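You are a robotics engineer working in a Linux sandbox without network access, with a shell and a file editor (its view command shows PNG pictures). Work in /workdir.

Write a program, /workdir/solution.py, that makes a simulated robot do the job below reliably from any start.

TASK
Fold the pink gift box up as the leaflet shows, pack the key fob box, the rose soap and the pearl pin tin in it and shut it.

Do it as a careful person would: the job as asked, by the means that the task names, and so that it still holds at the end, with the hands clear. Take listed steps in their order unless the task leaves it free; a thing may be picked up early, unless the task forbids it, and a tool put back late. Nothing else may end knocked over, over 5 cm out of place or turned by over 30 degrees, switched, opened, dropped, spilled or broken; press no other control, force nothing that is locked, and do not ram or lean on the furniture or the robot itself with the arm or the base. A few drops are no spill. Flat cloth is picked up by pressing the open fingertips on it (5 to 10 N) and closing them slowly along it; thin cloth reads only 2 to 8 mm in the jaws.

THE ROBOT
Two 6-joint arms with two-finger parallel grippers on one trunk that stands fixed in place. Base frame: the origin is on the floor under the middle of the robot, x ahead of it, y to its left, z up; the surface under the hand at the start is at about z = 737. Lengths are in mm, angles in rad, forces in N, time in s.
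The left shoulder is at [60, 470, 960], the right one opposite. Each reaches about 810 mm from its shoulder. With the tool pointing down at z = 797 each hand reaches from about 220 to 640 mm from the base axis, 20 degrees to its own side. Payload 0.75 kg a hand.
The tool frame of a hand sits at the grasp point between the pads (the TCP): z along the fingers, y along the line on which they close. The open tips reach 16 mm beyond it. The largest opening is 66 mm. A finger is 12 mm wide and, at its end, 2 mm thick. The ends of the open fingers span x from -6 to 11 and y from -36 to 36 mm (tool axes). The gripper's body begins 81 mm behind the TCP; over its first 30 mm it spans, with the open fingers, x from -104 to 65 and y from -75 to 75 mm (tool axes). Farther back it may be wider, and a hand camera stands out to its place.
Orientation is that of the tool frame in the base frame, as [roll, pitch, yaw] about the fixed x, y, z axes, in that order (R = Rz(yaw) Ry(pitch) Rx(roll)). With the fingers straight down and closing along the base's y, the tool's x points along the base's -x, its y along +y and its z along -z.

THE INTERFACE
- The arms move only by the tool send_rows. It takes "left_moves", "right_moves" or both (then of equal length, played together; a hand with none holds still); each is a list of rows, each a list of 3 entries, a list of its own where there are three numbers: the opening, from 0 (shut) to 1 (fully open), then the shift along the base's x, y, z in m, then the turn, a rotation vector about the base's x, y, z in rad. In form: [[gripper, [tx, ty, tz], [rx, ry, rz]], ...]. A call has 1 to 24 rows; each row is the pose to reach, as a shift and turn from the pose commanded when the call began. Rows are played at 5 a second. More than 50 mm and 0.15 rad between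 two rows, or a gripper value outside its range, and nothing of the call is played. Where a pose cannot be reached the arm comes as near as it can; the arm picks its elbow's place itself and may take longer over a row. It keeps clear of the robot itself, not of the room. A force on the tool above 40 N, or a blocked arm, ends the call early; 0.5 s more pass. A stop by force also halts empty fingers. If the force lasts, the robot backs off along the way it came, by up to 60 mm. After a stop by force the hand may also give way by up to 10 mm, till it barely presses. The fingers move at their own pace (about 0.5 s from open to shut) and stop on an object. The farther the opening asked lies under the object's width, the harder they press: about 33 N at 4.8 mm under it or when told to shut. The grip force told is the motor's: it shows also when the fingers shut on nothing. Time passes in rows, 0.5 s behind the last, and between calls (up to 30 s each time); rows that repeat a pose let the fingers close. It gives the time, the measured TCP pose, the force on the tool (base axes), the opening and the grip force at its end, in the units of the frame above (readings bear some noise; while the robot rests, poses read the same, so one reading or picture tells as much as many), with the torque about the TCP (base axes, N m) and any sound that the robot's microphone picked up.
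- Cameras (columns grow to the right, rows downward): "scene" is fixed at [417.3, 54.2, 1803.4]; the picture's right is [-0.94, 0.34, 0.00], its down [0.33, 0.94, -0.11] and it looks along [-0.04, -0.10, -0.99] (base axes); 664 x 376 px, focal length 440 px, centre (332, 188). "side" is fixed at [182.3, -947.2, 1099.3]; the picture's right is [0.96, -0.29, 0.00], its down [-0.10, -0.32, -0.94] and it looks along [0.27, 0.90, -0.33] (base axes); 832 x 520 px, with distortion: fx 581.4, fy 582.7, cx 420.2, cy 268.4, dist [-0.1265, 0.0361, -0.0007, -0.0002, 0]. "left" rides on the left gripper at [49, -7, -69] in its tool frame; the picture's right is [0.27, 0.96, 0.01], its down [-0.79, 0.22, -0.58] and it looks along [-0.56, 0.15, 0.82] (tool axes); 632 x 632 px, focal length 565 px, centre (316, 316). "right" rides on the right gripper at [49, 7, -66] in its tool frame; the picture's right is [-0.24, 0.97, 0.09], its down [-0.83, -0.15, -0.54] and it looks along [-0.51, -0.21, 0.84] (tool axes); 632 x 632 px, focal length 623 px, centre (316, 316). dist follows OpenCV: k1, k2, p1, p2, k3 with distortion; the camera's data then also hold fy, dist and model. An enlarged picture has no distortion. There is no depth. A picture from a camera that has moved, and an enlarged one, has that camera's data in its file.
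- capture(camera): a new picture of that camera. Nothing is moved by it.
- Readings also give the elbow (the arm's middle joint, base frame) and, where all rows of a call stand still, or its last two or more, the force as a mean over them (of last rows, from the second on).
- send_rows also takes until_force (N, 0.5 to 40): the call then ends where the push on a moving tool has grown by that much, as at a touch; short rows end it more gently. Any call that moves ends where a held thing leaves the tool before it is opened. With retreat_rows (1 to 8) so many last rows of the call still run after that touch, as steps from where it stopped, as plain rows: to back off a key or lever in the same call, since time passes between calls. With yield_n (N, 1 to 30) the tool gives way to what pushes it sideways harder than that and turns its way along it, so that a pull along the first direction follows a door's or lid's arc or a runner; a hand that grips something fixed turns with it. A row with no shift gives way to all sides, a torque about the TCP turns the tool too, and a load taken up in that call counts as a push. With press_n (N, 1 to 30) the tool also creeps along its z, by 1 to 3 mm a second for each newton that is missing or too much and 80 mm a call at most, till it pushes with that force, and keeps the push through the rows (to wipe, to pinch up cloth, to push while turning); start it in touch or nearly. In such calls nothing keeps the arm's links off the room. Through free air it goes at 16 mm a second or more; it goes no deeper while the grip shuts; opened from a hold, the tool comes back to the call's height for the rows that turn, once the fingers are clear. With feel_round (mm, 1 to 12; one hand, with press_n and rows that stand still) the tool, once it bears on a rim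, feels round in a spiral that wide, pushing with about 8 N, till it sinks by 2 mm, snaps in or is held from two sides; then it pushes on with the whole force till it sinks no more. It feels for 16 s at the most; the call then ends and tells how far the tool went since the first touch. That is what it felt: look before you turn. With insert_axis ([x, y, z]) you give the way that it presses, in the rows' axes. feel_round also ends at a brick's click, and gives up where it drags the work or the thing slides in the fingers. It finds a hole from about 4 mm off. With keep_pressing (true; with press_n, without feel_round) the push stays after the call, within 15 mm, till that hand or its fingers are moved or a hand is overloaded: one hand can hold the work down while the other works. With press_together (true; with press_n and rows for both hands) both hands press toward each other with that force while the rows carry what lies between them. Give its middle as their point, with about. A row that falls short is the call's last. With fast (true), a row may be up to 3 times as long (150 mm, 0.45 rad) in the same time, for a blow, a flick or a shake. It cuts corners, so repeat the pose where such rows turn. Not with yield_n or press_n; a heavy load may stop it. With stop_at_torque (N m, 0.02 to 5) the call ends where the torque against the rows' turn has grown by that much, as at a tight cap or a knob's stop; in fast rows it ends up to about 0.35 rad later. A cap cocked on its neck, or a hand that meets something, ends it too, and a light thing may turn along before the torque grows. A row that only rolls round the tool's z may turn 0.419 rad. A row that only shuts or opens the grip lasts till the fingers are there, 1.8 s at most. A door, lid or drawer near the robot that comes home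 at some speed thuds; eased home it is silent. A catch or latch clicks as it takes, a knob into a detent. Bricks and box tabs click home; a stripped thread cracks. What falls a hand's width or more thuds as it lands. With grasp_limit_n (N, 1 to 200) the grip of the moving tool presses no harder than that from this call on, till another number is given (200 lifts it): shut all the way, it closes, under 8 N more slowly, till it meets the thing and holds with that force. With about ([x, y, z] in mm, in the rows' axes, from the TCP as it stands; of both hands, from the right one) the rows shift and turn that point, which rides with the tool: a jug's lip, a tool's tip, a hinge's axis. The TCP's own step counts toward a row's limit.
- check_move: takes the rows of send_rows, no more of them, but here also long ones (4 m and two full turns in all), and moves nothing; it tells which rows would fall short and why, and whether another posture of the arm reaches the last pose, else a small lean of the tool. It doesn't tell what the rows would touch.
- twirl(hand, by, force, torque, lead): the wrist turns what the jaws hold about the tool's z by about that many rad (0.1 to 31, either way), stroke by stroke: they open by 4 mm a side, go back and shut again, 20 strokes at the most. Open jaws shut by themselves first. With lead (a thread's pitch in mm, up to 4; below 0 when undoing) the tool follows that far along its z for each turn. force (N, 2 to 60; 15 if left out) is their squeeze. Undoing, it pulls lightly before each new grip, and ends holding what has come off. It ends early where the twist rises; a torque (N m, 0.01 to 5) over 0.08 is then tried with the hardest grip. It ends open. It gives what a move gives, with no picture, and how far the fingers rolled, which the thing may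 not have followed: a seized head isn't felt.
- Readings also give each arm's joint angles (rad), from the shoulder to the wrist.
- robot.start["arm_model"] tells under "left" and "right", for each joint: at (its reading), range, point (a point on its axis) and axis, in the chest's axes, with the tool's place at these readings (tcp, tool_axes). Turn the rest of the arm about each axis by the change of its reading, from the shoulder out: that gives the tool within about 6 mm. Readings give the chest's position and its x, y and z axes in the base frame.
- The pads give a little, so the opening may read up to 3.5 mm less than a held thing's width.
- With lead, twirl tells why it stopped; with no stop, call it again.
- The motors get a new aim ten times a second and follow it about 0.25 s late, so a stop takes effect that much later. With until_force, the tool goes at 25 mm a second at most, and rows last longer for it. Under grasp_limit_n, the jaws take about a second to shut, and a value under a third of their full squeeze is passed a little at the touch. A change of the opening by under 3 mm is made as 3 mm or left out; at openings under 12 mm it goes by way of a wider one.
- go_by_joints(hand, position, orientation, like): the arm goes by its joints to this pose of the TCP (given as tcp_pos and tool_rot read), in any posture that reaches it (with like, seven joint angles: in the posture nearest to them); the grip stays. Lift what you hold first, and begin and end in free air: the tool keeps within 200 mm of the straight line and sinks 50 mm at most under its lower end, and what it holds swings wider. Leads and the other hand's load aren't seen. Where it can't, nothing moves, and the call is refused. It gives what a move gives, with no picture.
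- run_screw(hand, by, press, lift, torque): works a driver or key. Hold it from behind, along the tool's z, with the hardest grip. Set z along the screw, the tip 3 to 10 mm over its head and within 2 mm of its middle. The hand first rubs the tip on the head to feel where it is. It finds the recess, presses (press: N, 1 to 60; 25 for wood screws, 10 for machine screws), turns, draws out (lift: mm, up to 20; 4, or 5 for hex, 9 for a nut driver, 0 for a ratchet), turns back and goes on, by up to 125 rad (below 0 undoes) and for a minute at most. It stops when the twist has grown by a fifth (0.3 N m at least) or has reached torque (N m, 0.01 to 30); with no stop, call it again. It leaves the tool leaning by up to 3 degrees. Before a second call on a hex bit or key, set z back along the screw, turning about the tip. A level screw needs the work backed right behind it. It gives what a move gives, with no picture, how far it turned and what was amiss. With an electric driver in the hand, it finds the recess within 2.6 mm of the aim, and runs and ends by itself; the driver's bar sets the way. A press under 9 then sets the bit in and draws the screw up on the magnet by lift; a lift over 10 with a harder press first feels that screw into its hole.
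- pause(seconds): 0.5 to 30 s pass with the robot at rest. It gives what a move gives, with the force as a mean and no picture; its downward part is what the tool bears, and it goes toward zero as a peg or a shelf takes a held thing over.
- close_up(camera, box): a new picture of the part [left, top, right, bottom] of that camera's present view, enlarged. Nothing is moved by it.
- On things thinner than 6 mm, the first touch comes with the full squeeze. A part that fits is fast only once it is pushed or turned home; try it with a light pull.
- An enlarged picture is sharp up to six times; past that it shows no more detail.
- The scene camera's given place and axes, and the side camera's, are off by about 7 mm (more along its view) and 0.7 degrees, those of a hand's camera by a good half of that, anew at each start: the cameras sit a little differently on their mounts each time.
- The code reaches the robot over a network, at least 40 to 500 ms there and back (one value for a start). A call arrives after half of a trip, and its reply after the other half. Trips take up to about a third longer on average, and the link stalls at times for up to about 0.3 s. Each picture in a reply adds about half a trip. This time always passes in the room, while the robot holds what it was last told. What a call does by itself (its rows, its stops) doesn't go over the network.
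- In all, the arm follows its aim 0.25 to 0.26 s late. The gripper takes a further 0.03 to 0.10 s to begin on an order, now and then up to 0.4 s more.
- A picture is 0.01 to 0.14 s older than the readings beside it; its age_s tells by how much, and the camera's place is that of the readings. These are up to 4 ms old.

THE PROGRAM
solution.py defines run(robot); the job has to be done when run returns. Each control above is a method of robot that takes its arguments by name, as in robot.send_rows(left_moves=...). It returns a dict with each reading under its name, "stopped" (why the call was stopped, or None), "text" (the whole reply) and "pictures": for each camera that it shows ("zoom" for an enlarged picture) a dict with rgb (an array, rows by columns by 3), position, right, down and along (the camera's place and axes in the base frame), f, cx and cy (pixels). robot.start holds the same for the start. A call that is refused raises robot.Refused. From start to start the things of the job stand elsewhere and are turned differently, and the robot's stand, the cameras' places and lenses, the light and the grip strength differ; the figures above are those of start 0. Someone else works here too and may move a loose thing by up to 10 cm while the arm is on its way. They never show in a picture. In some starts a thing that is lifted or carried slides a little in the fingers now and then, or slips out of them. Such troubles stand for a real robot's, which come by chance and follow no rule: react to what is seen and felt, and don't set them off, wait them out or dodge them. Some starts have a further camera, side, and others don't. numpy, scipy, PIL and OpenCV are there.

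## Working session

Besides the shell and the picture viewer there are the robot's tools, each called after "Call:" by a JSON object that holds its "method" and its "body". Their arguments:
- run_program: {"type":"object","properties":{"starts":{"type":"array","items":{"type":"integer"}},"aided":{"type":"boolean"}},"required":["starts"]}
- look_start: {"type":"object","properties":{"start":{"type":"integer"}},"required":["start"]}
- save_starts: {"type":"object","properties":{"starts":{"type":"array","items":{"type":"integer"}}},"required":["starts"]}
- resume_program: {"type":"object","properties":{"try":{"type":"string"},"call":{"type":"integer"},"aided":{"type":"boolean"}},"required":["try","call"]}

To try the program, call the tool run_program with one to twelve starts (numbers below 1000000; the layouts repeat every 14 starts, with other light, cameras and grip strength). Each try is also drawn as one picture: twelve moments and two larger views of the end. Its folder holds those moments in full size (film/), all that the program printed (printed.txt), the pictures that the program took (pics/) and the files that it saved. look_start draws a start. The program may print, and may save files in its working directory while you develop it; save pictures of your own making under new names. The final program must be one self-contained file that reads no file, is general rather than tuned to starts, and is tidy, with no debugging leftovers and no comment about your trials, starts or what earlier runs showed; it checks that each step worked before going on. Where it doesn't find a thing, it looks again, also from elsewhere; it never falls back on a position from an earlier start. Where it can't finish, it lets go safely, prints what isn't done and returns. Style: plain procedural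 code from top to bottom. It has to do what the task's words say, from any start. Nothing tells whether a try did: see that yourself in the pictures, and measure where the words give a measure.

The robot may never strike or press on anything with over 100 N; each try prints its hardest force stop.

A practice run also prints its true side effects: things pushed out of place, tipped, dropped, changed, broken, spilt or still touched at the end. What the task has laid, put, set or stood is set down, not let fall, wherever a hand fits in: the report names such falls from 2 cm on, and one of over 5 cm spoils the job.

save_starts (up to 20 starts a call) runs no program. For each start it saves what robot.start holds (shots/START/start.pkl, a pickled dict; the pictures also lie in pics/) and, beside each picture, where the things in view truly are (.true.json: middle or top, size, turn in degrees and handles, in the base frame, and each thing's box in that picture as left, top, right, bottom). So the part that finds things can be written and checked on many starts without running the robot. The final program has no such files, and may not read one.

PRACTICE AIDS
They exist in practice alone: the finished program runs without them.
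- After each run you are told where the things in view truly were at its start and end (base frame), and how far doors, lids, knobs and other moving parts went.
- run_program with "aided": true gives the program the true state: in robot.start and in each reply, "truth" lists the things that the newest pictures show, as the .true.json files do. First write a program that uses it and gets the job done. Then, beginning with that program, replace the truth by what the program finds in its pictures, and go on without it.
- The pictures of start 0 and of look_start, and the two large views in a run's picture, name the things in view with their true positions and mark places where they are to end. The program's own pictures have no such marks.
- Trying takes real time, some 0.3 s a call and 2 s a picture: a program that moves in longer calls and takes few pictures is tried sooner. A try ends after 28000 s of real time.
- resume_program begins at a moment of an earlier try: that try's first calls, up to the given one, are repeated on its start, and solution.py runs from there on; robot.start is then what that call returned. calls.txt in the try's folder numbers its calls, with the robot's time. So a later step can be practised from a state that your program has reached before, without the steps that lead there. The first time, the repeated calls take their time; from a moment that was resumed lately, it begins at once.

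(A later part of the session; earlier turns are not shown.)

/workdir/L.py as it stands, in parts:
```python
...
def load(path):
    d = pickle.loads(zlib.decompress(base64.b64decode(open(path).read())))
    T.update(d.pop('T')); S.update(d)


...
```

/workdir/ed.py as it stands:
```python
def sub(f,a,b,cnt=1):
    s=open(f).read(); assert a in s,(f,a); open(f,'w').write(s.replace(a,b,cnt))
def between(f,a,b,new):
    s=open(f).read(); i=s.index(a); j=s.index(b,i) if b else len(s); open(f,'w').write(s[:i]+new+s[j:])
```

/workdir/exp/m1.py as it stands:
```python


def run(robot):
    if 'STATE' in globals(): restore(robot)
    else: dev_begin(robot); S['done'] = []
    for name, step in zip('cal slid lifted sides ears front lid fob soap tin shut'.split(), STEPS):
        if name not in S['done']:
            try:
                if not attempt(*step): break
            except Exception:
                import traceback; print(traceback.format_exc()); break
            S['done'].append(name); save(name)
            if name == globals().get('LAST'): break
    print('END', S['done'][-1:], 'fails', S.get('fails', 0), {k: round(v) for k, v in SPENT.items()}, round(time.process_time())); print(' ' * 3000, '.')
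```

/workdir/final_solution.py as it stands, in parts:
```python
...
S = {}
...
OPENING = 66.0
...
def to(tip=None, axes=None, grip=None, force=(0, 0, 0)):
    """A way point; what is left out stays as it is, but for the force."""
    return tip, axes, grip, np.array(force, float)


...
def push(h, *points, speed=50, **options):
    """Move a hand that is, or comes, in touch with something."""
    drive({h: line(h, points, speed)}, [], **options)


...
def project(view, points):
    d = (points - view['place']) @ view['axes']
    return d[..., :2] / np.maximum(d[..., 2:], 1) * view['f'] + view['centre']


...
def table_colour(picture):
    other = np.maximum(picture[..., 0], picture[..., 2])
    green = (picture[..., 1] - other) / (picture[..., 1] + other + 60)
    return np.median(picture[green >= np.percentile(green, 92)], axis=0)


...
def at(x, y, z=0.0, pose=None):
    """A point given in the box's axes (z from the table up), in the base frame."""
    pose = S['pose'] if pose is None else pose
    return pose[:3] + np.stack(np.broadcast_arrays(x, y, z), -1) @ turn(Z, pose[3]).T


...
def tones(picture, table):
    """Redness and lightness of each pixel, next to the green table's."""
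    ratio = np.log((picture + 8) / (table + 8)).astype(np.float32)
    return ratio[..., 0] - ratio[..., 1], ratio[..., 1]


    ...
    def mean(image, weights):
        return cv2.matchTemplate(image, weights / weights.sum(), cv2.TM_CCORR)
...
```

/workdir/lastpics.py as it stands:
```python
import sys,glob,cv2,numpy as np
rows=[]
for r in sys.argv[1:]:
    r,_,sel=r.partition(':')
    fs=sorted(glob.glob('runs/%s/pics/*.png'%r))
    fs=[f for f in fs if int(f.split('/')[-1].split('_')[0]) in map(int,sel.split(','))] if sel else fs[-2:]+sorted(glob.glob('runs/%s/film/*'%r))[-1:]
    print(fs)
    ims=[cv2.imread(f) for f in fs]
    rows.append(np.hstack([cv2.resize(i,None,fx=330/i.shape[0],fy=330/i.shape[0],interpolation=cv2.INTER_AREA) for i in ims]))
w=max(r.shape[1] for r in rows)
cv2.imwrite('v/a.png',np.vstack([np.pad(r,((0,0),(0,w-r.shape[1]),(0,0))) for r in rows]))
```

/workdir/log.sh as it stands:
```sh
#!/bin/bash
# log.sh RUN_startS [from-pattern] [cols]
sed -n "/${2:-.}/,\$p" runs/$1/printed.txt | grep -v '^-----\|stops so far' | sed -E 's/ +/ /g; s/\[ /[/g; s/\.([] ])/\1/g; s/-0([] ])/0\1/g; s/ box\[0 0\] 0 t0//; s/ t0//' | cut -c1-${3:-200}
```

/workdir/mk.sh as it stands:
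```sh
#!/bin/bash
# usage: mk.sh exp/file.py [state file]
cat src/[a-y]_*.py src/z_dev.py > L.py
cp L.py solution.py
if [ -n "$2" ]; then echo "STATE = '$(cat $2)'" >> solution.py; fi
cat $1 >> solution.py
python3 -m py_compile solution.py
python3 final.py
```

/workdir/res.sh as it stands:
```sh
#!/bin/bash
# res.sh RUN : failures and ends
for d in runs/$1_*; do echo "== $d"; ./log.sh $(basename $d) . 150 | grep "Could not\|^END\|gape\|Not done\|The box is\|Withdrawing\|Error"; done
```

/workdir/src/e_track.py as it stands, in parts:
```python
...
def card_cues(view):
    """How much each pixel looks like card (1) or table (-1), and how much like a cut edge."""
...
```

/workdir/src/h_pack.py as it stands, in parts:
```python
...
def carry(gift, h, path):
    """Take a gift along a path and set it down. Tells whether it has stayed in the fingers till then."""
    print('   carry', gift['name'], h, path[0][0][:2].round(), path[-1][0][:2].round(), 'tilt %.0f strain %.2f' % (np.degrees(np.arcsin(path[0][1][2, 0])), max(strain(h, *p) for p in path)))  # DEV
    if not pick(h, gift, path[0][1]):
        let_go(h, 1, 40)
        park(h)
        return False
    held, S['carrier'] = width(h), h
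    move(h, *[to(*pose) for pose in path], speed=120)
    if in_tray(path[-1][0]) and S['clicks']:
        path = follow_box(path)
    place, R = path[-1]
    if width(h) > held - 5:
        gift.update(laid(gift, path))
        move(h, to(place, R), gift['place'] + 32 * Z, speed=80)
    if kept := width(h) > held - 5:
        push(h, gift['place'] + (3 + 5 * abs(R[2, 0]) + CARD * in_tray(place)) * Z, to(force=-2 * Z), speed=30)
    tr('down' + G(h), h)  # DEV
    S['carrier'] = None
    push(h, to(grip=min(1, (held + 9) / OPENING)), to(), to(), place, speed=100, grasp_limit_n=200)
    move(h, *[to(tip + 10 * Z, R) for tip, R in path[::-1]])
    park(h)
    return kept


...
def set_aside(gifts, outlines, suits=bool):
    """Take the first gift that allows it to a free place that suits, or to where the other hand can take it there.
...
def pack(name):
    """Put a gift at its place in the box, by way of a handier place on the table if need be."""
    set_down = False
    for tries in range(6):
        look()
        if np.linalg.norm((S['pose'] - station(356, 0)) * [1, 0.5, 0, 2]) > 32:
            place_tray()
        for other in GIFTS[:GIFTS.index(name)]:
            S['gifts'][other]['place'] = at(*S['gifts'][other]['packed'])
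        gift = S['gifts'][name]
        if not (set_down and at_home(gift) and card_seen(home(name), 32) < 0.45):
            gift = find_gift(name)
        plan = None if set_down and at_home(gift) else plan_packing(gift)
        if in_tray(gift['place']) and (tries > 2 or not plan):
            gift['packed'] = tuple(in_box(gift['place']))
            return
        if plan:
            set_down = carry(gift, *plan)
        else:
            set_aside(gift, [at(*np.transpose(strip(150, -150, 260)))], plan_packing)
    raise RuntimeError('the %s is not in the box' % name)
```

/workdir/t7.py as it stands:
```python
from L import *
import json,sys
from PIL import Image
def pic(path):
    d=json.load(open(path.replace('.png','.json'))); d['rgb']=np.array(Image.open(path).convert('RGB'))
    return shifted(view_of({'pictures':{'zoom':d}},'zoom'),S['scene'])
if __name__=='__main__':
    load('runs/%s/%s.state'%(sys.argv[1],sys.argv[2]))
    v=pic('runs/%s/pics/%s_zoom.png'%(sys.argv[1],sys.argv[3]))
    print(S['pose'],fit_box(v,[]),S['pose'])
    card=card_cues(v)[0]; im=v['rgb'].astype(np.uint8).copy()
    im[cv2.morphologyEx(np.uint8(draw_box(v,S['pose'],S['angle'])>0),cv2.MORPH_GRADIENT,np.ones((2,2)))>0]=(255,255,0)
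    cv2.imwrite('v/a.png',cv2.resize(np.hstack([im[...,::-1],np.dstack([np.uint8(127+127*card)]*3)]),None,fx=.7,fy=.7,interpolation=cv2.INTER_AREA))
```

```bash
cd /workdir; cp final_solution.py solution.py; ./res.sh 103 | cut -c1-110
```

```text
== runs/103_start46
[464] gape 0.001 [88 102 89] box[1 1] 0
END ['shut'] fails 0 {'send_rows': 852, 'capture': 14, 'close_up': 33} 30
== runs/103_start47
[536] gape 0.001 [89 99 89] box[1 0] 0
END ['shut'] fails 0 {'send_rows': 851, 'capture': 13, 'close_up': 37} 34
== runs/103_start48
[532] gape 0.001 [90 91 88] box[1 1] 0
END ['shut'] fails 0 {'send_rows': 900, 'capture': 14, 'close_up': 37} 35
== runs/103_start49
TypeError: string indices must be integers, not 'str'
END ['fob'] fails 0 {'send_rows': 821, 'capture': 15, 'close_up': 33} 30
== runs/103_start51
Could not bring the box within reach: stopped in row 1 (left hand): the force on the tool passed its limit at 
[532] gape 0.002 [89 98 89] box[-3 -1] 0
END ['shut'] fails 1 {'send_rows': 801, 'capture': 13, 'close_up': 29} 33
== runs/103_start54
[510] gape 0.002 [90 92 89] box[2 -1] 0
END ['shut'] fails 0 {'send_rows': 898, 'capture': 16, 'close_up': 39} 33
```

```bash
cd /workdir; python3 - <<'E'
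from ed import *
sub('src/h_pack.py','set_aside(gift, [at(','set_aside([gift], [at(',1)
E
./mk.sh exp/m1.py; cp final_solution.py solution.py; ./log.sh 103_start51 "SAVED cal" 170 | sed '/SAVED slid/q' | grep -v "score\|gift none"; ./log.sh 103_start49 "SAVED cal" 110 | sed '/SAVED slid/q' | grep "carry\|DRAG"
```

```text
SAVED cal call 38
[39] LOOK [406 -93 17] moved [0 0 0] err [0 0 0]
 carry key fob box left [479 355] [510 388] tilt 0 strain 0.00
[50] held 40.4/12 | l [203.8 404.1 3 ] e[-1.5 0.9 -1 ] F[-2 2 4]
[53] down 40.4/12 | l [240.4 430 3.5] e[-1.5 1.3 0.5] F[-3 1 12]
 carry rose soap left [391 350] [390 424] tilt 0 strain 0.03
[68] held 48.1/12 | l [112.2 421.3 2.8] e[-2.1 0.1 -1.2] F[0 0 3]
[71] down 48.1/12 | l [136.8 499.6 2.8] e[-1.3 0.8 -0.2] F[-3 2 11]
 [72] stopped in row 1 (left hand): the force on the tool passed its limit at 40 N (the readings are from after the stop); the commanded pose is now the measured one
[73] FAILED | l [135.9 499.7 2.6] e[0 0 0] F[1 0 2] | r [-263.1 -468 322.9] e[4.5 0.4 8.6] F[1 0 -2]
[('slide_blank', 852), ('clear_room', 1683), ('set_aside', 1669), ('carry', 1594), ('push', 254), ('drive', 215)]
Could not bring the box within reach: stopped in row 1 (left hand): the force on the tool passed its limit at 40 N (the readings are from after the stop); the commanded p
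[84] LOOK [406 -93 17] moved [0 0 0] err [0 0 0]
[93] LOOK [406 -93 17] moved [0 0 0] err [0 0 0]
[102] LOOK [400 -6 3] moved [5 -16 3] err [0 0 0]
SAVED slid call 102
 carry pearl pin tin right [535 -189] [570 -212] tilt -10 strain 0.22
 carry key fob box left [381 88] [378 268] tilt 0 strain 0.00
 carry rose soap right [540 -27] [594 -128] tilt -30 strain 0.49
```

```bash
cd /workdir; python3 - <<'E'
from ed import *
sub('src/h_pack.py','''    push(h, to(grip=min(1, (held + 9) / OPENING)), to(), to(), place, speed=100, grasp_limit_n=200)
''','''    push(h, to(grip=min(1, (held + 9) / OPENING)), rest=2)
    push(h, place, speed=100, grasp_limit_n=200)
''',1)
E
./mk.sh exp/m1.py; cp final_solution.py solution.py; wc -l solution.py; grep -c "DEV" solution.py
```

```text
1900 solution.py
0
```

Call:
{"method": "run_program", "body": {"starts": [56,57,58,59,63,65]}}

```text
start 56: the program ran to its end; ended at 1062 s after 520 calls; force stops 0; side effects: none; picture: runs/104_start56/film.png
truly, at the start (base frame, mm): pink gift box middle [371.0, -136.0, 738.0], turned 165.0 degrees; key fob box middle [333.0, 129.0, 747.0], turned -150.0 degrees; pink gift box inside top [371.0, -138.0, 740.0], turned 165.0 degrees; rose soap middle [408.0, 252.0, 747.0], turned 127.0 degrees; pearl pin tin middle [434.0, 153.0, 746.0], turned -42.0 degrees; pink gift box back wall middle [343.0, -240.0, 738.0], turned to -0.0 degrees (shut 90.0, open 0.0); pink gift box left side middle [480.0, -166.0, 738.0], turned to -0.0 degrees (shut 90.0, open 0.0); pink gift box left back ear middle [452.0, -269.0, 738.0], turned to 0.0 degrees (shut 90.0, open 0.0); pink gift box right side middle [262.0, -106.0, 738.0], turned to -0.0 degrees (shut 90.0, open 0.0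); pink gift box front wall middle [399.0, -31.0, 738.0], turned to -0.0 degrees (shut 90.0, open 0.0); pink gift box right back ear middle [234.0, -210.0, 738.0], turned to 0.0 degrees (shut 90.0, open 0.0); pink gift box left front ear middle [508.0, -62.0, 738.0], turned to -0.0 degrees (shut 90.0, open 0.0); pink gift box wall top middle [407.0, -3.0, 738.0], turned to -0.0 degrees (shut 90.0, open 0.0); pink gift box lid middle [316.0, -340.0, 738.0], turned to 0.0 degrees (shut 90.0, open 0.0); pink gift box right front ear middle [290.0, -3.0, 738.0], turned to -0.0 degrees (shut 90.0, open 0.0); pink gift box left lid wing middle [414.0, -370.0, 738.0], turned to 0.0 degrees (shut 90.0, open 0.0)
truly, at the end (base frame, mm): pink gift box middle [354.0, 11.0, 738.0], turned -180.0 degrees; key fob box middle [386.0, 9.0, 750.0], turned -89.0 degrees; pink gift box inside top [354.0, 10.0, 740.0], turned -180.0 degrees; rose soap middle [320.0, 35.0, 750.0], turned -180.0 degrees; pearl pin tin middle [321.0, -25.0, 749.0], turned -64.0 degrees; grey plug middle [363.0, -670.0, 743.0], turned -1.0 degrees
truly, parts that move: pink gift box back wall turns from 90 (shut) to 0 (open) degrees: -0 at the start, -2 to 90.5 on the way, 87.7 at the end; pink gift box left side turns from 90 (shut) to 0 (open) degrees: -0 at the start, -0 to 155.9 on the way, 89.4 at the end; pink gift box left back ear turns from 90 (shut) to 0 (open) degrees: 0 at the start, -51.3 to 156.9 on the way, 89.5 at the end; pink gift box right side turns from 90 (shut) to 0 (open) degrees: -0 at the start, -0 to 153.8 on the way, 89.4 at the end; pink gift box front wall turns from 90 (shut) to 0 (open) degrees: -0 at the start, -2.4 to 90.6 on the way, 89.6 at the end; pink gift box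 right back ear turns from 90 (shut) to 0 (open) degrees: 0 at the start, -44.8 to 155.5 on the way, 89.9 at the end; pink gift box left front ear turns from 90 (shut) to 0 (open) degrees: -0 at the start, -51 to 155.4 on the way, 89.6 at the end; pink gift box wall top turns from 90 (shut) to 0 (open) degrees: -0 at the start, -0.1 to 81.4 on the way, 77.9 at the end
solution.py:1598: RuntimeWarning: overflow encountered in multiply
  gaps = [step * cv2.distanceTransform(mask, cv2.DIST_L2, 5) - radius for mask in (cv2.medianBlur(bare, 3), clear, low | bare)]
The box is folded, packed and shut.

start 57: the program ran to its end; ended at 1227 s after 569 calls; force stops 0; side effects: none; picture: runs/104_start57/film.png
truly, at the start (base frame, mm): pink gift box middle [478.0, -113.0, 735.0], turned 180.0 degrees; key fob box middle [354.0, 151.0, 743.0], turned 136.0 degrees; pink gift box inside top [478.0, -115.0, 737.0], turned 180.0 degrees; rose soap middle [444.0, 217.0, 743.0], turned -172.0 degrees; pearl pin tin middle [528.0, 192.0, 744.0], turned 138.0 degrees; pink gift box right side middle [365.0, -113.0, 735.0], turned to -0.0 degrees (shut 90.0, open 0.0); pink gift box right back ear middle [364.0, -220.0, 735.0], turned to 0.0 degrees (shut 90.0, open 0.0); pink gift box right front ear middle [365.0, -5.0, 735.0], turned to -0.0 degrees (shut 90.0, open 0.0); pink gift box back wall middle [477.0, -221.0, 735.0], turned to -0.0 degrees (shut 90.0, open 0.0); pink gift box inner wall middle [478.0, 55.0, 735.0], turned to -0.0 degrees (shut 90.0, open 0.0); pink gift box front wall middle [478.0, -5.0, 735.0], turned to -0.0 degrees (shut 90.0, open 0.0); pink gift box right lid wing middle [375.0, -327.0, 735.0], turned to 0.0 degrees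 (shut 90.0, open 0.0); pink gift box wall top middle [478.0, 25.0, 735.0], turned to -0.0 degrees (shut 90.0, open 0.0); pink gift box lid middle [477.0, -324.0, 735.0], turned to 0.0 degrees (shut 90.0, open 0.0); pink gift box left side middle [591.0, -113.0, 735.0], turned to -0.0 degrees (shut 90.0, open 0.0); pink gift box left back ear middle [590.0, -221.0, 735.0], turned to 0.0 degrees (shut 90.0, open 0.0)
truly, at the end (base frame, mm): pink gift box middle [362.0, 17.0, 735.0], turned 180.0 degrees; key fob box middle [393.0, 16.0, 746.0], turned -92.0 degrees; pink gift box inside top [362.0, 15.0, 737.0], turned 180.0 degrees; rose soap middle [329.0, 43.0, 746.0], turned 179.0 degrees; pearl pin tin middle [328.0, -17.0, 747.0], turned 107.0 degrees; grey plug middle [445.0, -679.0, 740.0], turned 4.0 degrees
truly, parts that move: pink gift box right side turns from 90 (shut) to 0 (open) degrees: -0 at the start, -0 to 158.7 on the way, 89.7 at the end; pink gift box right back ear turns from 90 (shut) to 0 (open) degrees: 0 at the start, -61.7 to 158 on the way, 89.5 at the end; pink gift box right front ear turns from 90 (shut) to 0 (open) degrees: -0 at the start, -61.5 to 158.7 on the way, 89.6 at the end; pink gift box back wall turns from 90 (shut) to 0 (open) degrees: -0 at the start, -2 to 90.5 on the way, 87.7 at the end; pink gift box inner wall turns from 90 (shut) to 0 (open) degrees: -0 at the start, -0 to 133.3 on the way, 104.1 at the end; pink gift box front wall turns from 90 (shut) to 0 (open) degrees: -0 at the start, -1.2 to 90.6 on the way, 89.7 at the end; pink gift box right lid wing turns from 90 (shut) to 0 (open) degrees: 0 at the start, -0.1 to 152.3 on the way, 88.1 at the end; pink gift box wall top turns from 90 (shut) to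 0 (open) degrees: -0 at the start, -0.1 to 80 on the way, 74.9 at the end
The box is folded, packed and shut.

start 58: the program ran to its end; ended at 1017 s after 473 calls; force stops 0; side effects: none; picture: runs/104_start58/film.png
truly, at the start (base frame, mm): pink gift box middle [387.0, -42.0, 735.0], turned 152.0 degrees; key fob box middle [602.0, 343.0, 743.0], turned -88.0 degrees; pink gift box inside top [386.0, -44.0, 736.0], turned 152.0 degrees; rose soap middle [484.0, 272.0, 743.0], turned 171.0 degrees; pearl pin tin middle [412.0, 308.0, 742.0], turned 148.0 degrees; pink gift box right side middle [288.0, 11.0, 735.0], turned to -0.0 degrees (shut 90.0, open 0.0); pink gift box right back ear middle [237.0, -83.0, 735.0], turned to 0.0 degrees (shut 90.0, open 0.0); pink gift box right front ear middle [339.0, 106.0, 735.0], turned to -0.0 degrees (shut 90.0, open 0.0); pink gift box inner wall middle [467.0, 106.0, 735.0], turned to -0.0 degrees (shut 90.0, open 0.0); pink gift box back wall middle [336.0, -137.0, 735.0], turned to -0.0 degrees (shut 90.0, open 0.0); pink gift box wall top middle [453.0, 80.0, 735.0], turned to -0.0 degrees (shut 90.0, open 0.0); pink gift box right lid wing middle [195.0, -183.0, 735.0], turned to 0.0 degrees (shut 90.0, open 0.0); pink gift box front wall middle [439.0, 53.0, 735.0], turned to -0.0 degrees (shut 90.0, open 0.0); pink gift box lid middle [287.0, -228.0, 735.0], turned to 0.0 degrees (shut 90.0, open 0.0); pink gift box left side middle [487.0, -96.0, 735.0], turned to -0.0 degrees (shut 90.0, open 0.0); pink gift box left back ear middle [436.0, -190.0, 735.0], turned to 0.0 degrees (shut 90.0, open 0.0)
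truly, at the end (base frame, mm): pink gift box middle [369.0, 6.0, 735.0], turned 179.0 degrees; key fob box middle [403.0, 4.0, 746.0], turned -90.0 degrees; pink gift box inside top [369.0, 4.0, 736.0], turned 179.0 degrees; rose soap middle [337.0, 34.0, 746.0], turned 179.0 degrees; pearl pin tin middle [336.0, -28.0, 745.0], turned 157.0 degrees; grey plug middle [305.0, -496.0, 739.0], turned -7.0 degrees
truly, parts that move: pink gift box right side turns from 90 (shut) to 0 (open) degrees: -0 at the start, -0 to 160.8 on the way, 89.6 at the end; pink gift box right back ear turns from 90 (shut) to 0 (open) degrees: 0 at the start, -69.3 to 157.2 on the way, 89.5 at the end; pink gift box right front ear turns from 90 (shut) to 0 (open) degrees: -0 at the start, -69.1 to 158.9 on the way, 89.6 at the end; pink gift box inner wall turns from 90 (shut) to 0 (open) degrees: -0 at the start, -0 to 131.6 on the way, 105.1 at the end; pink gift box back wall turns from 90 (shut) to 0 (open) degrees: -0 at the start, -2.2 to 90.5 on the way, 87.6 at the end; pink gift box wall top turns from 90 (shut) to 0 (open) degrees: -0 at the start, -0.1 to 80.2 on the way, 73.9 at the end; pink gift box right lid wing turns from 90 (shut) to 0 (open) degrees: 0 at the start, 0 to 149 on the way, 88 at the end; pink gift box front wall turns from 90 (shut) to 0 (open) degrees: -0 at the start, -4.9 to 90.6 on the way, 89.7 at the end
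The box is folded, packed and shut.

start 59: the program ran to its end; ended at 1034 s after 515 calls; force stops 0; side effects: none; picture: runs/104_start59/film.png
truly, at the start (base frame, mm): pink gift box middle [395.0, -35.0, 739.0], turned 170.0 degrees; key fob box middle [388.0, 256.0, 747.0], turned -134.0 degrees; pink gift box inside top [395.0, -37.0, 741.0], turned 170.0 degrees; rose soap middle [569.0, 128.0, 747.0], turned -1.0 degrees; pearl pin tin middle [581.0, 265.0, 748.0], turned -14.0 degrees; pink gift box right side middle [284.0, -17.0, 739.0], turned to -0.0 degrees (shut 90.0, open 0.0); pink gift box right back ear middle [266.0, -123.0, 739.0], turned to 0.0 degrees (shut 90.0, open 0.0); pink gift box back wall middle [377.0, -142.0, 739.0], turned to -0.0 degrees (shut 90.0, open 0.0); pink gift box right front ear middle [302.0, 89.0, 739.0], turned to -0.0 degrees (shut 90.0, open 0.0); pink gift box right lid wing middle [259.0, -230.0, 739.0], turned to 0.0 degrees (shut 90.0, open 0.0); pink gift box front wall middle [414.0, 71.0, 739.0], turned to -0.0 degrees (shut 90.0, open 0.0); pink gift box lid middle [360.0, -244.0, 739.0], turned to 0.0 degrees (shut 90.0, open 0.0); pink gift box wall top middle [418.0, 101.0, 739.0], turned to -0.0 degrees (shut 90.0, open 0.0); pink gift box left side middle [507.0, -54.0, 739.0], turned to -0.0 degrees (shut 90.0, open 0.0); pink gift box left back ear middle [489.0, -160.0, 739.0], turned to 0.0 degrees (shut 90.0, open 0.0); pink gift box inner wall middle [423.0, 130.0, 739.0], turned to -0.0 degrees (shut 90.0, open 0.0)
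truly, at the end (base frame, mm): pink gift box middle [361.0, 15.0, 739.0], turned 179.0 degrees; key fob box middle [396.0, 10.0, 750.0], turned -91.0 degrees; pink gift box inside top [361.0, 13.0, 741.0], turned 179.0 degrees; rose soap middle [329.0, 39.0, 750.0], turned 0.0 degrees; pearl pin tin middle [331.0, -18.0, 751.0], turned -44.0 degrees; grey plug middle [332.0, -579.0, 744.0], turned -7.0 degrees
truly, parts that move: pink gift box right side turns from 90 (shut) to 0 (open) degrees: -0 at the start, -0 to 152.5 on the way, 89.3 at the end; pink gift box right back ear turns from 90 (shut) to 0 (open) degrees: 0 at the start, -39.4 to 155.3 on the way, 89.6 at the end; pink gift box back wall turns from 90 (shut) to 0 (open) degrees: -0 at the start, -2.7 to 90.5 on the way, 89.8 at the end; pink gift box right front ear turns from 90 (shut) to 0 (open) degrees: -0 at the start, -41 to 155.7 on the way, 89.6 at the end; pink gift box right lid wing turns from 90 (shut) to 0 (open) degrees: 0 at the start, 0 to 152.9 on the way, 88.3 at the end; pink gift box front wall turns from 90 (shut) to 0 (open) degrees: -0 at the start, -3.2 to 90.6 on the way, 89.6 at the end; pink gift box lid turns from 90 (shut) to 0 (open) degrees: 0 at the start, -5.9 to 90.9 on the way, 90.9 at the end; pink gift box wall top turns from 90 (shut) to 0 (open) degrees: -0 at the start, -0.1 to 80.2 on the way, 76.3 at the end
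The box is folded, packed and shut.

start 63: the program ran to its end; ended at 285 s after 195 calls; force stops 0; side effects: none; picture: runs/104_start63/film.png
truly, at the start (base frame, mm): pink gift box middle [326.0, -194.0, 737.0], turned 157.0 degrees; key fob box middle [377.0, 89.0, 746.0], turned 172.0 degrees; pink gift box inside top [325.0, -196.0, 738.0], turned 157.0 degrees; rose soap middle [537.0, -26.0, 745.0], turned 16.0 degrees; pearl pin tin middle [529.0, -186.0, 745.0], turned 82.0 degrees; pink gift box left back ear middle [387.0, -337.0, 737.0], turned to 0.0 degrees (shut 90.0, open 0.0); box leaflet middle [521.0, -542.0, 868.0], turned -131.0 degrees; pink gift box left lid wing middle [336.0, -432.0, 737.0], turned to 0.0 degrees (shut 90.0, open 0.0); pink gift box left side middle [430.0, -238.0, 737.0], turned to -0.0 degrees (shut 90.0, open 0.0); pink gift box inner wall middle [391.0, -40.0, 737.0], turned to -0.0 degrees (shut 90.0, open 0.0); pink gift box back wall middle [283.0, -294.0, 737.0], turned to -0.0 degrees (shut 90.0, open 0.0); pink gift box wall top middle [380.0, -67.0, 737.0], turned to -0.0 degrees (shut 90.0, open 0.0); pink gift box right front ear middle [264.0, -51.0, 737.0], turned to -0.0 degrees (shut 90.0, open 0.0); pink gift box lid middle [243.0, -388.0, 737.0], turned to 0.0 degrees (shut 90.0, open 0.0); pink gift box front wall middle [368.0, -94.0, 737.0], turned to -0.0 degrees (shut 90.0, open 0.0); pink gift box lid flap middle [204.0, -479.0, 737.0], turned to 0.0 degrees (shut 90.0, open 0.0)
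truly, at the end (base frame, mm): pink gift box middle [326.0, -194.0, 737.0], turned 157.0 degrees; key fob box middle [440.0, 260.0, 746.0], turned 171.0 degrees; pink gift box inside top [325.0, -196.0, 738.0], turned 157.0 degrees; rose soap middle [585.0, -125.0, 745.0], turned 17.0 degrees; pearl pin tin middle [560.0, -213.0, 745.0], turned 70.0 degrees; box leaflet middle [521.0, -542.0, 868.0], turned -131.0 degrees; pink gift box lid flap middle [204.0, -479.0, 737.0], turned to 0.0 degrees (shut 90.0, open 0.0); pink gift box left lid wing middle [336.0, -432.0, 737.0], turned to 0.0 degrees (shut 90.0, open 0.0); pink gift box lid middle [243.0, -388.0, 737.0], turned to 0.0 degrees (shut 90.0, open 0.0); pink gift box left back ear middle [387.0, -337.0, 737.0], turned to 0.0 degrees (shut 90.0, open 0.0)
truly, parts that move: pink gift box left back ear turns from 90 (shut) to 0 (open) degrees: 0 at the start, 0 to 0 on the way, 0 at the end; pink gift box left lid wing turns from 90 (shut) to 0 (open) degrees: 0 at the start, 0 to 0 on the way, 0 at the end; pink gift box left side turns from 90 (shut) to 0 (open) degrees: -0 at the start, -0 to -0 on the way, -0 at the end; pink gift box inner wall turns from 90 (shut) to 0 (open) degrees: -0 at the start, -0 to -0 on the way, -0 at the end; pink gift box back wall turns from 90 (shut) to 0 (open) degrees: -0 at the start, -0 to -0 on the way, -0 at the end; pink gift box wall top turns from 90 (shut) to 0 (open) degrees: -0 at the start, -0 to -0 on the way, -0 at the end; pink gift box right front ear turns from 90 (shut) to 0 (open) degrees: -0 at the start, -0 to -0 on the way, -0 at the end; pink gift box lid turns from 90 (shut) to 0 (open) degrees: 0 at the start, 0 to 0 on the way, 0 at the end
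Could not bring the box within reach: the box does not look as it should
Could not bring the box within reach: the box does not look as it should
Could not bring the box within reach: the box does not look as it should
Could not bring the box within reach: the box does not look as it should
Not done: bring the box within reach; lift the sides; square the sides; fold the ears in; lock the front wall; crease the back wall, the wings and the flap; pack the key fob box; pack the rose soap; pack the pearl pin tin; shut the lid

start 65: the program ran to its end; ended at 1214 s after 546 calls; force stops 0; side effects: none; picture: runs/104_start65/film.png
truly, at the start (base frame, mm): pink gift box middle [404.0, -90.0, 733.0], turned 17.0 degrees; key fob box middle [476.0, 358.0, 741.0], turned -176.0 degrees; pink gift box inside top [404.0, -88.0, 735.0], turned 17.0 degrees; rose soap middle [387.0, 352.0, 742.0], turned -89.0 degrees; pearl pin tin middle [265.0, 401.0, 741.0], turned 35.0 degrees; pink gift box left back ear middle [264.0, -21.0, 733.0], turned to 0.0 degrees (shut 90.0, open 0.0); pink gift box back wall middle [372.0, 13.0, 733.0], turned to -0.0 degrees (shut 90.0, open 0.0); pink gift box left lid wing middle [242.0, 84.0, 733.0], turned to 0.0 degrees (shut 90.0, open 0.0); pink gift box lid middle [341.0, 112.0, 733.0], turned to 0.0 degrees (shut 90.0, open 0.0); pink gift box left side middle [296.0, -124.0, 733.0], turned to -0.0 degrees (shut 90.0, open 0.0); pink gift box right back ear middle [480.0, 47.0, 733.0], turned to 0.0 degrees (shut 90.0, open 0.0); pink gift box lid flap middle [311.0, 205.0, 733.0], turned to 0.0 degrees (shut 90.0, open 0.0); pink gift box right lid wing middle [438.0, 146.0, 733.0], turned to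 0.0 degrees (shut 90.0, open 0.0); pink gift box right side middle [512.0, -56.0, 733.0], turned to -0.0 degrees (shut 90.0, open 0.0); pink gift box left front ear middle [329.0, -226.0, 733.0], turned to -0.0 degrees (shut 90.0, open 0.0); pink gift box front wall middle [437.0, -193.0, 733.0], turned to -0.0 degrees (shut 90.0, open 0.0)
truly, at the end (base frame, mm): pink gift box middle [350.0, 10.0, 733.0], turned -1.0 degrees; key fob box middle [382.0, 14.0, 744.0], turned 90.0 degrees; pink gift box inside top [350.0, 12.0, 735.0], turned -1.0 degrees; rose soap middle [314.0, -10.0, 745.0], turned 0.0 degrees; pearl pin tin middle [318.0, 51.0, 744.0], turned -31.0 degrees; grey plug middle [340.0, -465.0, 738.0], turned 1.0 degrees
truly, parts that move: pink gift box left back ear turns from 90 (shut) to 0 (open) degrees: 0 at the start, -48.2 to 153 on the way, 89.5 at the end; pink gift box back wall turns from 90 (shut) to 0 (open) degrees: -0 at the start, -2.4 to 90.5 on the way, 88.6 at the end; pink gift box left lid wing turns from 90 (shut) to 0 (open) degrees: 0 at the start, 0 to 150.3 on the way, 88 at the end; pink gift box lid turns from 90 (shut) to 0 (open) degrees: 0 at the start, -9.4 to 92.4 on the way, 92.4 at the end; pink gift box left side turns from 90 (shut) to 0 (open) degrees: -0 at the start, -0 to 155.4 on the way, 89.4 at the end; pink gift box right back ear turns from 90 (shut) to 0 (open) degrees: 0 at the start, -62.2 to 157 on the way, 89.5 at the end; pink gift box lid flap turns from 90 (shut) to 0 (open) degrees: 0 at the start, -19.7 to 114.3 on the way, 87.6 at the end; pink gift box right lid wing turns from 90 (shut) to 0 (open) degrees: 0 at the start, -0.2 to 153.1 on the way, 88.4 at the end
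The box is folded, packed and shut.
```

```bash
cd /workdir; python3 lastpics.py 104_start63; grep -n "^def fit_box" -A62 src/e_track.py
```

```text
['runs/104_start63/pics/218_zoom.png', 'runs/104_start63/pics/219_zoom.png', 'runs/104_start63/film/11_285s.png']
113:def fit_box(view, panels):
114-    """Fit the box's pose and these panels' angles to a picture. Tells how much of the model then lies off the card."""
115-    card, ridge, scale = card_cues(view)
116-    if S['clicks']:  # gifts may now hide the tray's floor
117-        for cue in (card, ridge):
118-            cv2.fillConvexPoly(cue, fine_pixels(view, at(*np.transpose(strip(68, -68, 68)), TALL)), 0, shift=4)
119-    start = np.r_[np.delete(S['pose'], 2), [S['angle'][name] for name in panels]]
120-
121-    def drawn(v):
122-        return draw_box(view, np.insert(v[:3], 2, S['pose'][2]), {**S['angle'], **dict(zip(panels, v[3:]))})
123-
124-    def differences(v):
125-        image = drawn(v)
126-        return [((image > 0) * np.float32(2) - 1) * np.abs(card) - card, (ridge != 0) * ((image == 2) - np.maximum(ridge, 0))]
127-
128-    def score(v):
129-        image = drawn(v)
130-        below = sum(max(0, -a) for name, a in zip(panels, v[3:]) if PANELS[name][0] == 'base')
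131-        return (card[image > 0].sum() + 1.5 * ridge[image == 2].sum()) / scale**2 - 1.2 * np.abs(v - start)[3:].sum() - 50 * below
132-    doubt = np.r_[8, 8, 4, np.full(len(panels), 10)]
133-    best = settle(differences, start, doubt, scale * np.array([12, 5]))
134-    best = climb(score, best, np.eye(len(start))[3:], ((50, 27), (12, 11)))
135-    best = settle(differences, best, doubt, scale * np.array([4, 3, 2, 1.5]))
136-    S['pose'] = np.insert(best[:3], 2, S['pose'][2])
137-    S['angle'].update(zip(panels, best[3:]))
138-    return np.mean(card[drawn(best) > 0] < -0.5)
139-
140-
141-def look(*panels):
142-    """Find with the scene camera where the box now is, and how far these panels are folded."""
143-    for margin in (30, 160, 30):
144-        corners = box_corners()
145-        view = scene_view(np.concatenate([corners + margin * d for d in (X, -X, Y, -Y)]))
146-        if margin > 100:
147-            card = card_cues(view)[0]
148-            S['pose'] = climb(lambda pose: card[draw_box(view, pose, S['angle']) > 0].sum(), S['pose'],
149-                              np.diag([1, 1, 0, 0.4])[[0, 1, 3]], ((120, 21), (60, 21), (30, 21), (10, 11)))
150-        elif fit_box(view, panels) < 0.03:
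151-            return
152-    raise RuntimeError('the box does not look as it should')
153-
```

View /workdir/v/a.png

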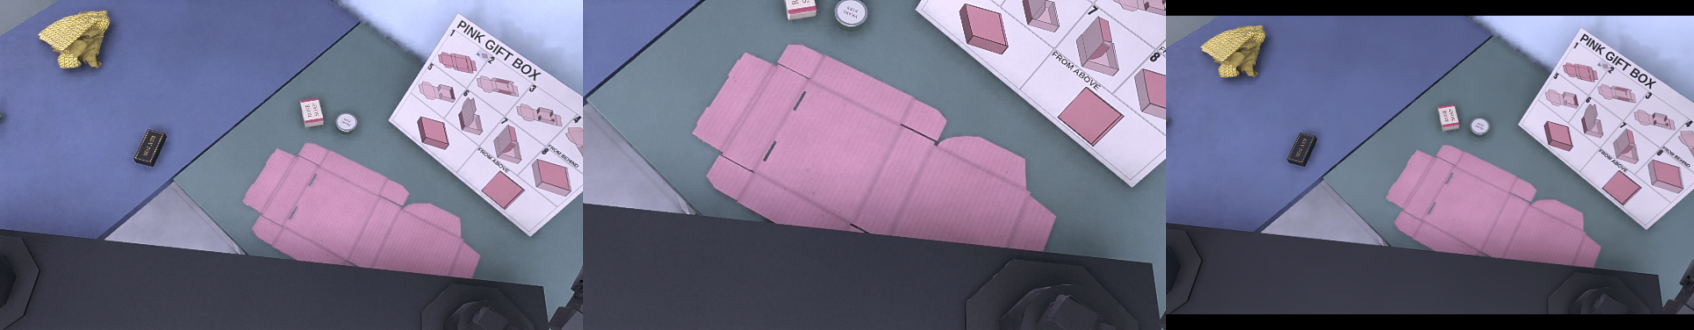

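```bash
cd /workdir; grep -n "^def card_cues" -A24 src/e_track.py; grep -h -A12 "^def table_colour" src/[a-y]_*.py; ls runs/104_start63/pics | grep png | tail -22 | tr '\n' ' '; cat > t18.py <<'E'
from t7 import *
import glob
load('runs/103_start49/cal.state'); S['scene']=np.zeros(6)
fs=sorted(glob.glob('runs/104_start63/pics/*zoom.png'))
S['table']['scene']=table_colour(pic(fs[0])['rgb']); print(S['table']['scene'])
ims=[]
for f in (fs[-12],fs[-1]):
    v=pic(f); card=card_cues(v)[0]
    ims.append(np.hstack([v['rgb'].astype(np.uint8)[...,::-1],np.dstack([np.uint8(127+127*card)]*3)]))
print(v['rgb'][330:350,100:200].mean((0,1)), v['rgb'][330:350,100:200].std((0,1)))
cv2.imwrite('v/a.png',cv2.resize(np.hstack(ims),None,fx=.6,fy=.6,interpolation=cv2.INTER_AREA))
E
python3 t18.py
```

```text
75:def card_cues(view):
76-    """How much each pixel looks like card (1) or table (-1), and how much like a cut edge."""
77-    scale = view['f'] / np.linalg.norm(view['place'] - S['pose'][:3])
78-    pink, grey = pinkness(view['rgb']), view['rgb'].min(2)
79-    low, high = np.percentile(pink, (10, 94))
80-    card = np.clip((2 * pink - low - high) / (high - low) * 1.3, -1, 1).astype(np.float32)
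81-    neither = (np.abs(card) < 0.7) | (view['rgb'].max(2) < 0.47 * S['table'][view['camera']][1])
82-    known = 1 - cv2.morphologyEx(np.uint8(neither), cv2.MORPH_OPEN, disc(11 * scale + 4))
83-    ridge = cv2.morphologyEx(grey, cv2.MORPH_CLOSE, disc(4 * scale + 4)) - cv2.morphologyEx(grey, cv2.MORPH_OPEN, disc(4 * scale + 4))
84-    ridge = cv2.GaussianBlur(np.minimum(ridge / np.median(grey[card > 0.7]) / 0.4, 1), (0, 0), 0.8 * scale)
85-    return card * known, (ridge - 0.2) * cv2.erode(known, disc(5 * scale)), scale
86-
87-
88-def climb(score, start, moves, spans):
89-    """Search along each of the moves in turn, ever more finely, for the values with the best score."""
90-    best = np.array(start, float)
91-    for span, count in spans:
92-        for move in moves:
93-            best = max((best + t * move for t in np.linspace(-span, span, count)), key=score)
94-    return best
95-
96-
97-def settle(differences, start, doubt, blurs):
98-    """The values near start that make pictures of differences the smallest, as they are blurred less and less."""
99-    def misses(v, blur):
def table_colour(picture):
    other = np.maximum(picture[..., 0], picture[..., 2])
    green = (picture[..., 1] - other) / (picture[..., 1] + other + 60)
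    return np.median(picture[green >= np.percentile(green, 92)], axis=0)


def disc(size):
    return cv2.getStructuringElement(cv2.MORPH_ELLIPSE, (int(size) | 1,) * 2)


def find_edges(view, points, along, outward, reach):
    """Where the card's pink ends near each point: (found, pixel, pixel normal)."""
    uv = project(view, points)
164_zoom.png 165_scene.png 166_zoom.png 167_zoom.png 168_zoom.png 170_left.png 172_left.png 174_left.png 177_zoom.png 178_zoom.png 185_zoom.png 186_zoom.png 187_zoom.png 199_zoom.png 200_zoom.png 201_zoom.png 208_zoom.png 209_zoom.png 210_zoom.png 217_zoom.png 218_zoom.png 219_zoom.png [100.1 114.4 126.3]
[60.9 61.4 75.3] [0.8 0.8 0.8]
```

View /workdir/v/a.png

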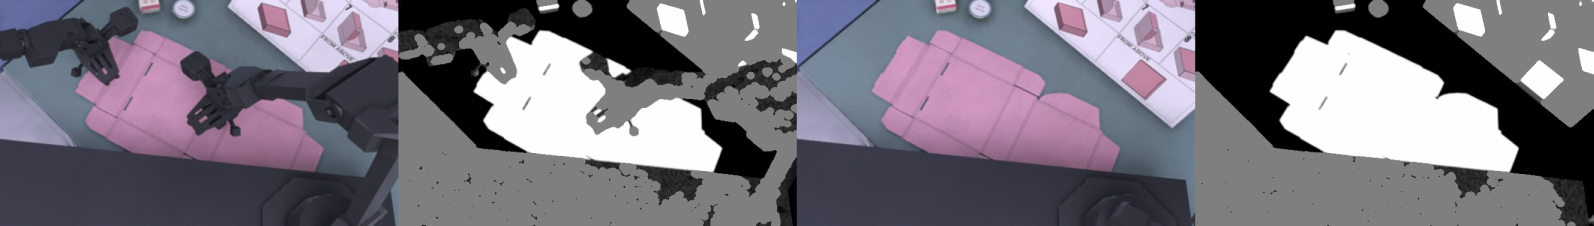

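Call:
{"method": "save_starts", "body": {"starts": [1000,1001,1002,1003,1004,1005,1006,1007,1008,1009,1010,1011,1012,1013,1014,1015,1016,1017,1018,1019]}}

```text
shots/1000: start.pkl, pics/000_scene.true.json, pics/000_right.true.json, pics/000_left.true.json, pics/000_side.true.json
shots/1001: start.pkl, pics/000_scene.true.json, pics/000_right.true.json, pics/000_left.true.json, pics/000_side.true.json
shots/1002: start.pkl, pics/000_scene.true.json, pics/000_right.true.json, pics/000_left.true.json, pics/000_side.true.json
shots/1003: start.pkl, pics/000_scene.true.json, pics/000_right.true.json, pics/000_left.true.json, pics/000_side.true.json
shots/1004: start.pkl, pics/000_scene.true.json, pics/000_right.true.json, pics/000_left.true.json, pics/000_side.true.json
shots/1005: start.pkl, pics/000_scene.true.json, pics/000_right.true.json, pics/000_left.true.json, pics/000_side.true.json
shots/1006: start.pkl, pics/000_scene.true.json, pics/000_right.true.json, pics/000_left.true.json, pics/000_side.true.json
shots/1007: start.pkl, pics/000_scene.true.json, pics/000_right.true.json, pics/000_left.true.json, pics/000_side.true.json
shots/1008: start.pkl, pics/000_scene.true.json, pics/000_right.true.json, pics/000_left.true.json, pics/000_side.true.json
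shots/1009: start.pkl, pics/000_scene.true.json, pics/000_right.true.json, pics/000_left.true.json, pics/000_side.true.json
shots/1010: start.pkl, pics/000_scene.true.json, pics/000_right.true.json, pics/000_left.true.json, pics/000_side.true.json
shots/1011: start.pkl, pics/000_scene.true.json, pics/000_right.true.json, pics/000_left.true.json, pics/000_side.true.json
shots/1012: start.pkl, pics/000_scene.true.json, pics/000_right.true.json, pics/000_left.true.json, pics/000_side.true.json
shots/1013: start.pkl, pics/000_scene.true.json, pics/000_right.true.json, pics/000_left.true.json, pics/000_side.true.json
shots/1014: start.pkl, pics/000_scene.true.json, pics/000_right.true.json, pics/000_left.true.json, pics/000_side.true.json
shots/1015: start.pkl, pics/000_scene.true.json, pics/000_right.true.json, pics/000_left.true.json, pics/000_side.true.json
shots/1016: start.pkl, pics/000_scene.true.json, pics/000_right.true.json, pics/000_left.true.json, pics/000_side.true.json
shots/1017: start.pkl, pics/000_scene.true.json, pics/000_right.true.json, pics/000_left.true.json, pics/000_side.true.json
shots/1018: start.pkl, pics/000_scene.true.json, pics/000_right.true.json, pics/000_left.true.json, pics/000_side.true.json
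shots/1019: start.pkl, pics/000_scene.true.json, pics/000_right.true.json, pics/000_left.true.json, pics/000_side.true.json
```

Call:
{"method": "save_starts", "body": {"starts": [1020,1021,1022,1023,1024,1025,1026,1027,1028,1029,1030,1031,1032,1033,1034,1035,1036,1037,1038,1039]}}

```text
shots/1020: start.pkl, pics/000_scene.true.json, pics/000_right.true.json, pics/000_left.true.json, pics/000_side.true.json
shots/1021: start.pkl, pics/000_scene.true.json, pics/000_right.true.json, pics/000_left.true.json, pics/000_side.true.json
shots/1022: start.pkl, pics/000_scene.true.json, pics/000_right.true.json, pics/000_left.true.json, pics/000_side.true.json
shots/1023: start.pkl, pics/000_scene.true.json, pics/000_right.true.json, pics/000_left.true.json, pics/000_side.true.json
shots/1024: start.pkl, pics/000_scene.true.json, pics/000_right.true.json, pics/000_left.true.json, pics/000_side.true.json
shots/1025: start.pkl, pics/000_scene.true.json, pics/000_right.true.json, pics/000_left.true.json, pics/000_side.true.json
shots/1026: start.pkl, pics/000_scene.true.json, pics/000_right.true.json, pics/000_left.true.json, pics/000_side.true.json
shots/1027: start.pkl, pics/000_scene.true.json, pics/000_right.true.json, pics/000_left.true.json, pics/000_side.true.json
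shots/1028: start.pkl, pics/000_scene.true.json, pics/000_right.true.json, pics/000_left.true.json, pics/000_side.true.json
shots/1029: start.pkl, pics/000_scene.true.json, pics/000_right.true.json, pics/000_left.true.json, pics/000_side.true.json
shots/1030: start.pkl, pics/000_scene.true.json, pics/000_right.true.json, pics/000_left.true.json, pics/000_side.true.json
shots/1031: start.pkl, pics/000_scene.true.json, pics/000_right.true.json, pics/000_left.true.json, pics/000_side.true.json
shots/1032: start.pkl, pics/000_scene.true.json, pics/000_right.true.json, pics/000_left.true.json, pics/000_side.true.json
shots/1033: start.pkl, pics/000_scene.true.json, pics/000_right.true.json, pics/000_left.true.json, pics/000_side.true.json
shots/1034: start.pkl, pics/000_scene.true.json, pics/000_right.true.json, pics/000_left.true.json, pics/000_side.true.json
shots/1035: start.pkl, pics/000_scene.true.json, pics/000_right.true.json, pics/000_left.true.json, pics/000_side.true.json
shots/1036: start.pkl, pics/000_scene.true.json, pics/000_right.true.json, pics/000_left.true.json, pics/000_side.true.json
shots/1037: start.pkl, pics/000_scene.true.json, pics/000_right.true.json, pics/000_left.true.json, pics/000_side.true.json
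shots/1038: start.pkl, pics/000_scene.true.json, pics/000_right.true.json, pics/000_left.true.json, pics/000_side.true.json
shots/1039: start.pkl, pics/000_scene.true.json, pics/000_right.true.json, pics/000_left.true.json, pics/000_side.true.json
```

```bash
cd /workdir; grep -h -A4 "^def pinkness" src/[a-y]_*.py; cat > t19.py <<'E'
from t7 import *
import glob
S['scene']=np.zeros(6); rows={}
for f in sorted(glob.glob('shots/*/pics/*scene.png')+glob.glob('runs/*/pics/000_scene.png')):
    n=int(re.search(r'(?:shots/|start)(\d+)',f)[1])
    if n in rows: continue
    v=pic(f); t=table_colour(v['rgb'])
    uv=project(v,np.array([(150,y,833.) for y in range(-250,251,20)])).round().astype(int)
    uv=uv[(uv>=0).all(1)&(uv<v['rgb'].shape[1::-1]).all(1)]
    if not len(uv): continue
    p=np.median(v['rgb'][uv[:,1],uv[:,0]],0); red,light=tones(p,t)
    rows[n]=np.r_[t,p,100*red,100*light]
a=np.array(list(rows.values())); print(len(a)); print(np.percentile(a,[0,5,50,95,100],axis=0))
for n in sorted(rows,key=lambda n:rows[n][6])[:7]: print(n,rows[n])
E
python3 t19.py
```

```text
def pinkness(rgb):
    return (rgb[..., 0] - rgb[..., 1]) / (rgb[..., 0] + rgb[..., 1] + 20)


def table_colour(picture):
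108
[[ 75.1 101.5  83.4  50.1  55.2  54.5  10.9 -84.7]
 [ 84.2 111.8  99.   59.2  59.6  62.4  13.6 -76.8]
 [115.2 142.3 126.8  74.1  75.8  78.5  18.3 -58.4]
 [146.  178.8 155.6  92.6  94.1  97.5  24.5 -41.7]
 [171.5 203.6 179.9 116.4 118.2 107.7  28.7 -31.4]]
63 [116.8 132.4 145.   66.1  66.7  82.   10.9 -63.1]
1013 [117.4 131.4 138.4  71.1  70.8  82.9  11.  -57. ]
1002 [113.6 135.9 128.1  75.6  79.2  86.3  12.6 -50.1]
18 [121.  151.1 143.4  88.4  96.2 102.6  13.2 -42.4]
1003 [122.7 137.6 126.2  73.   70.9  75.9  13.4 -61.3]
48 [146.3 162.4 148.   90.5  87.   88.   13.5 -58.4]
21 [138.8 154.6 134.9  88.7  85.3  84.1  13.8 -55.5]
```

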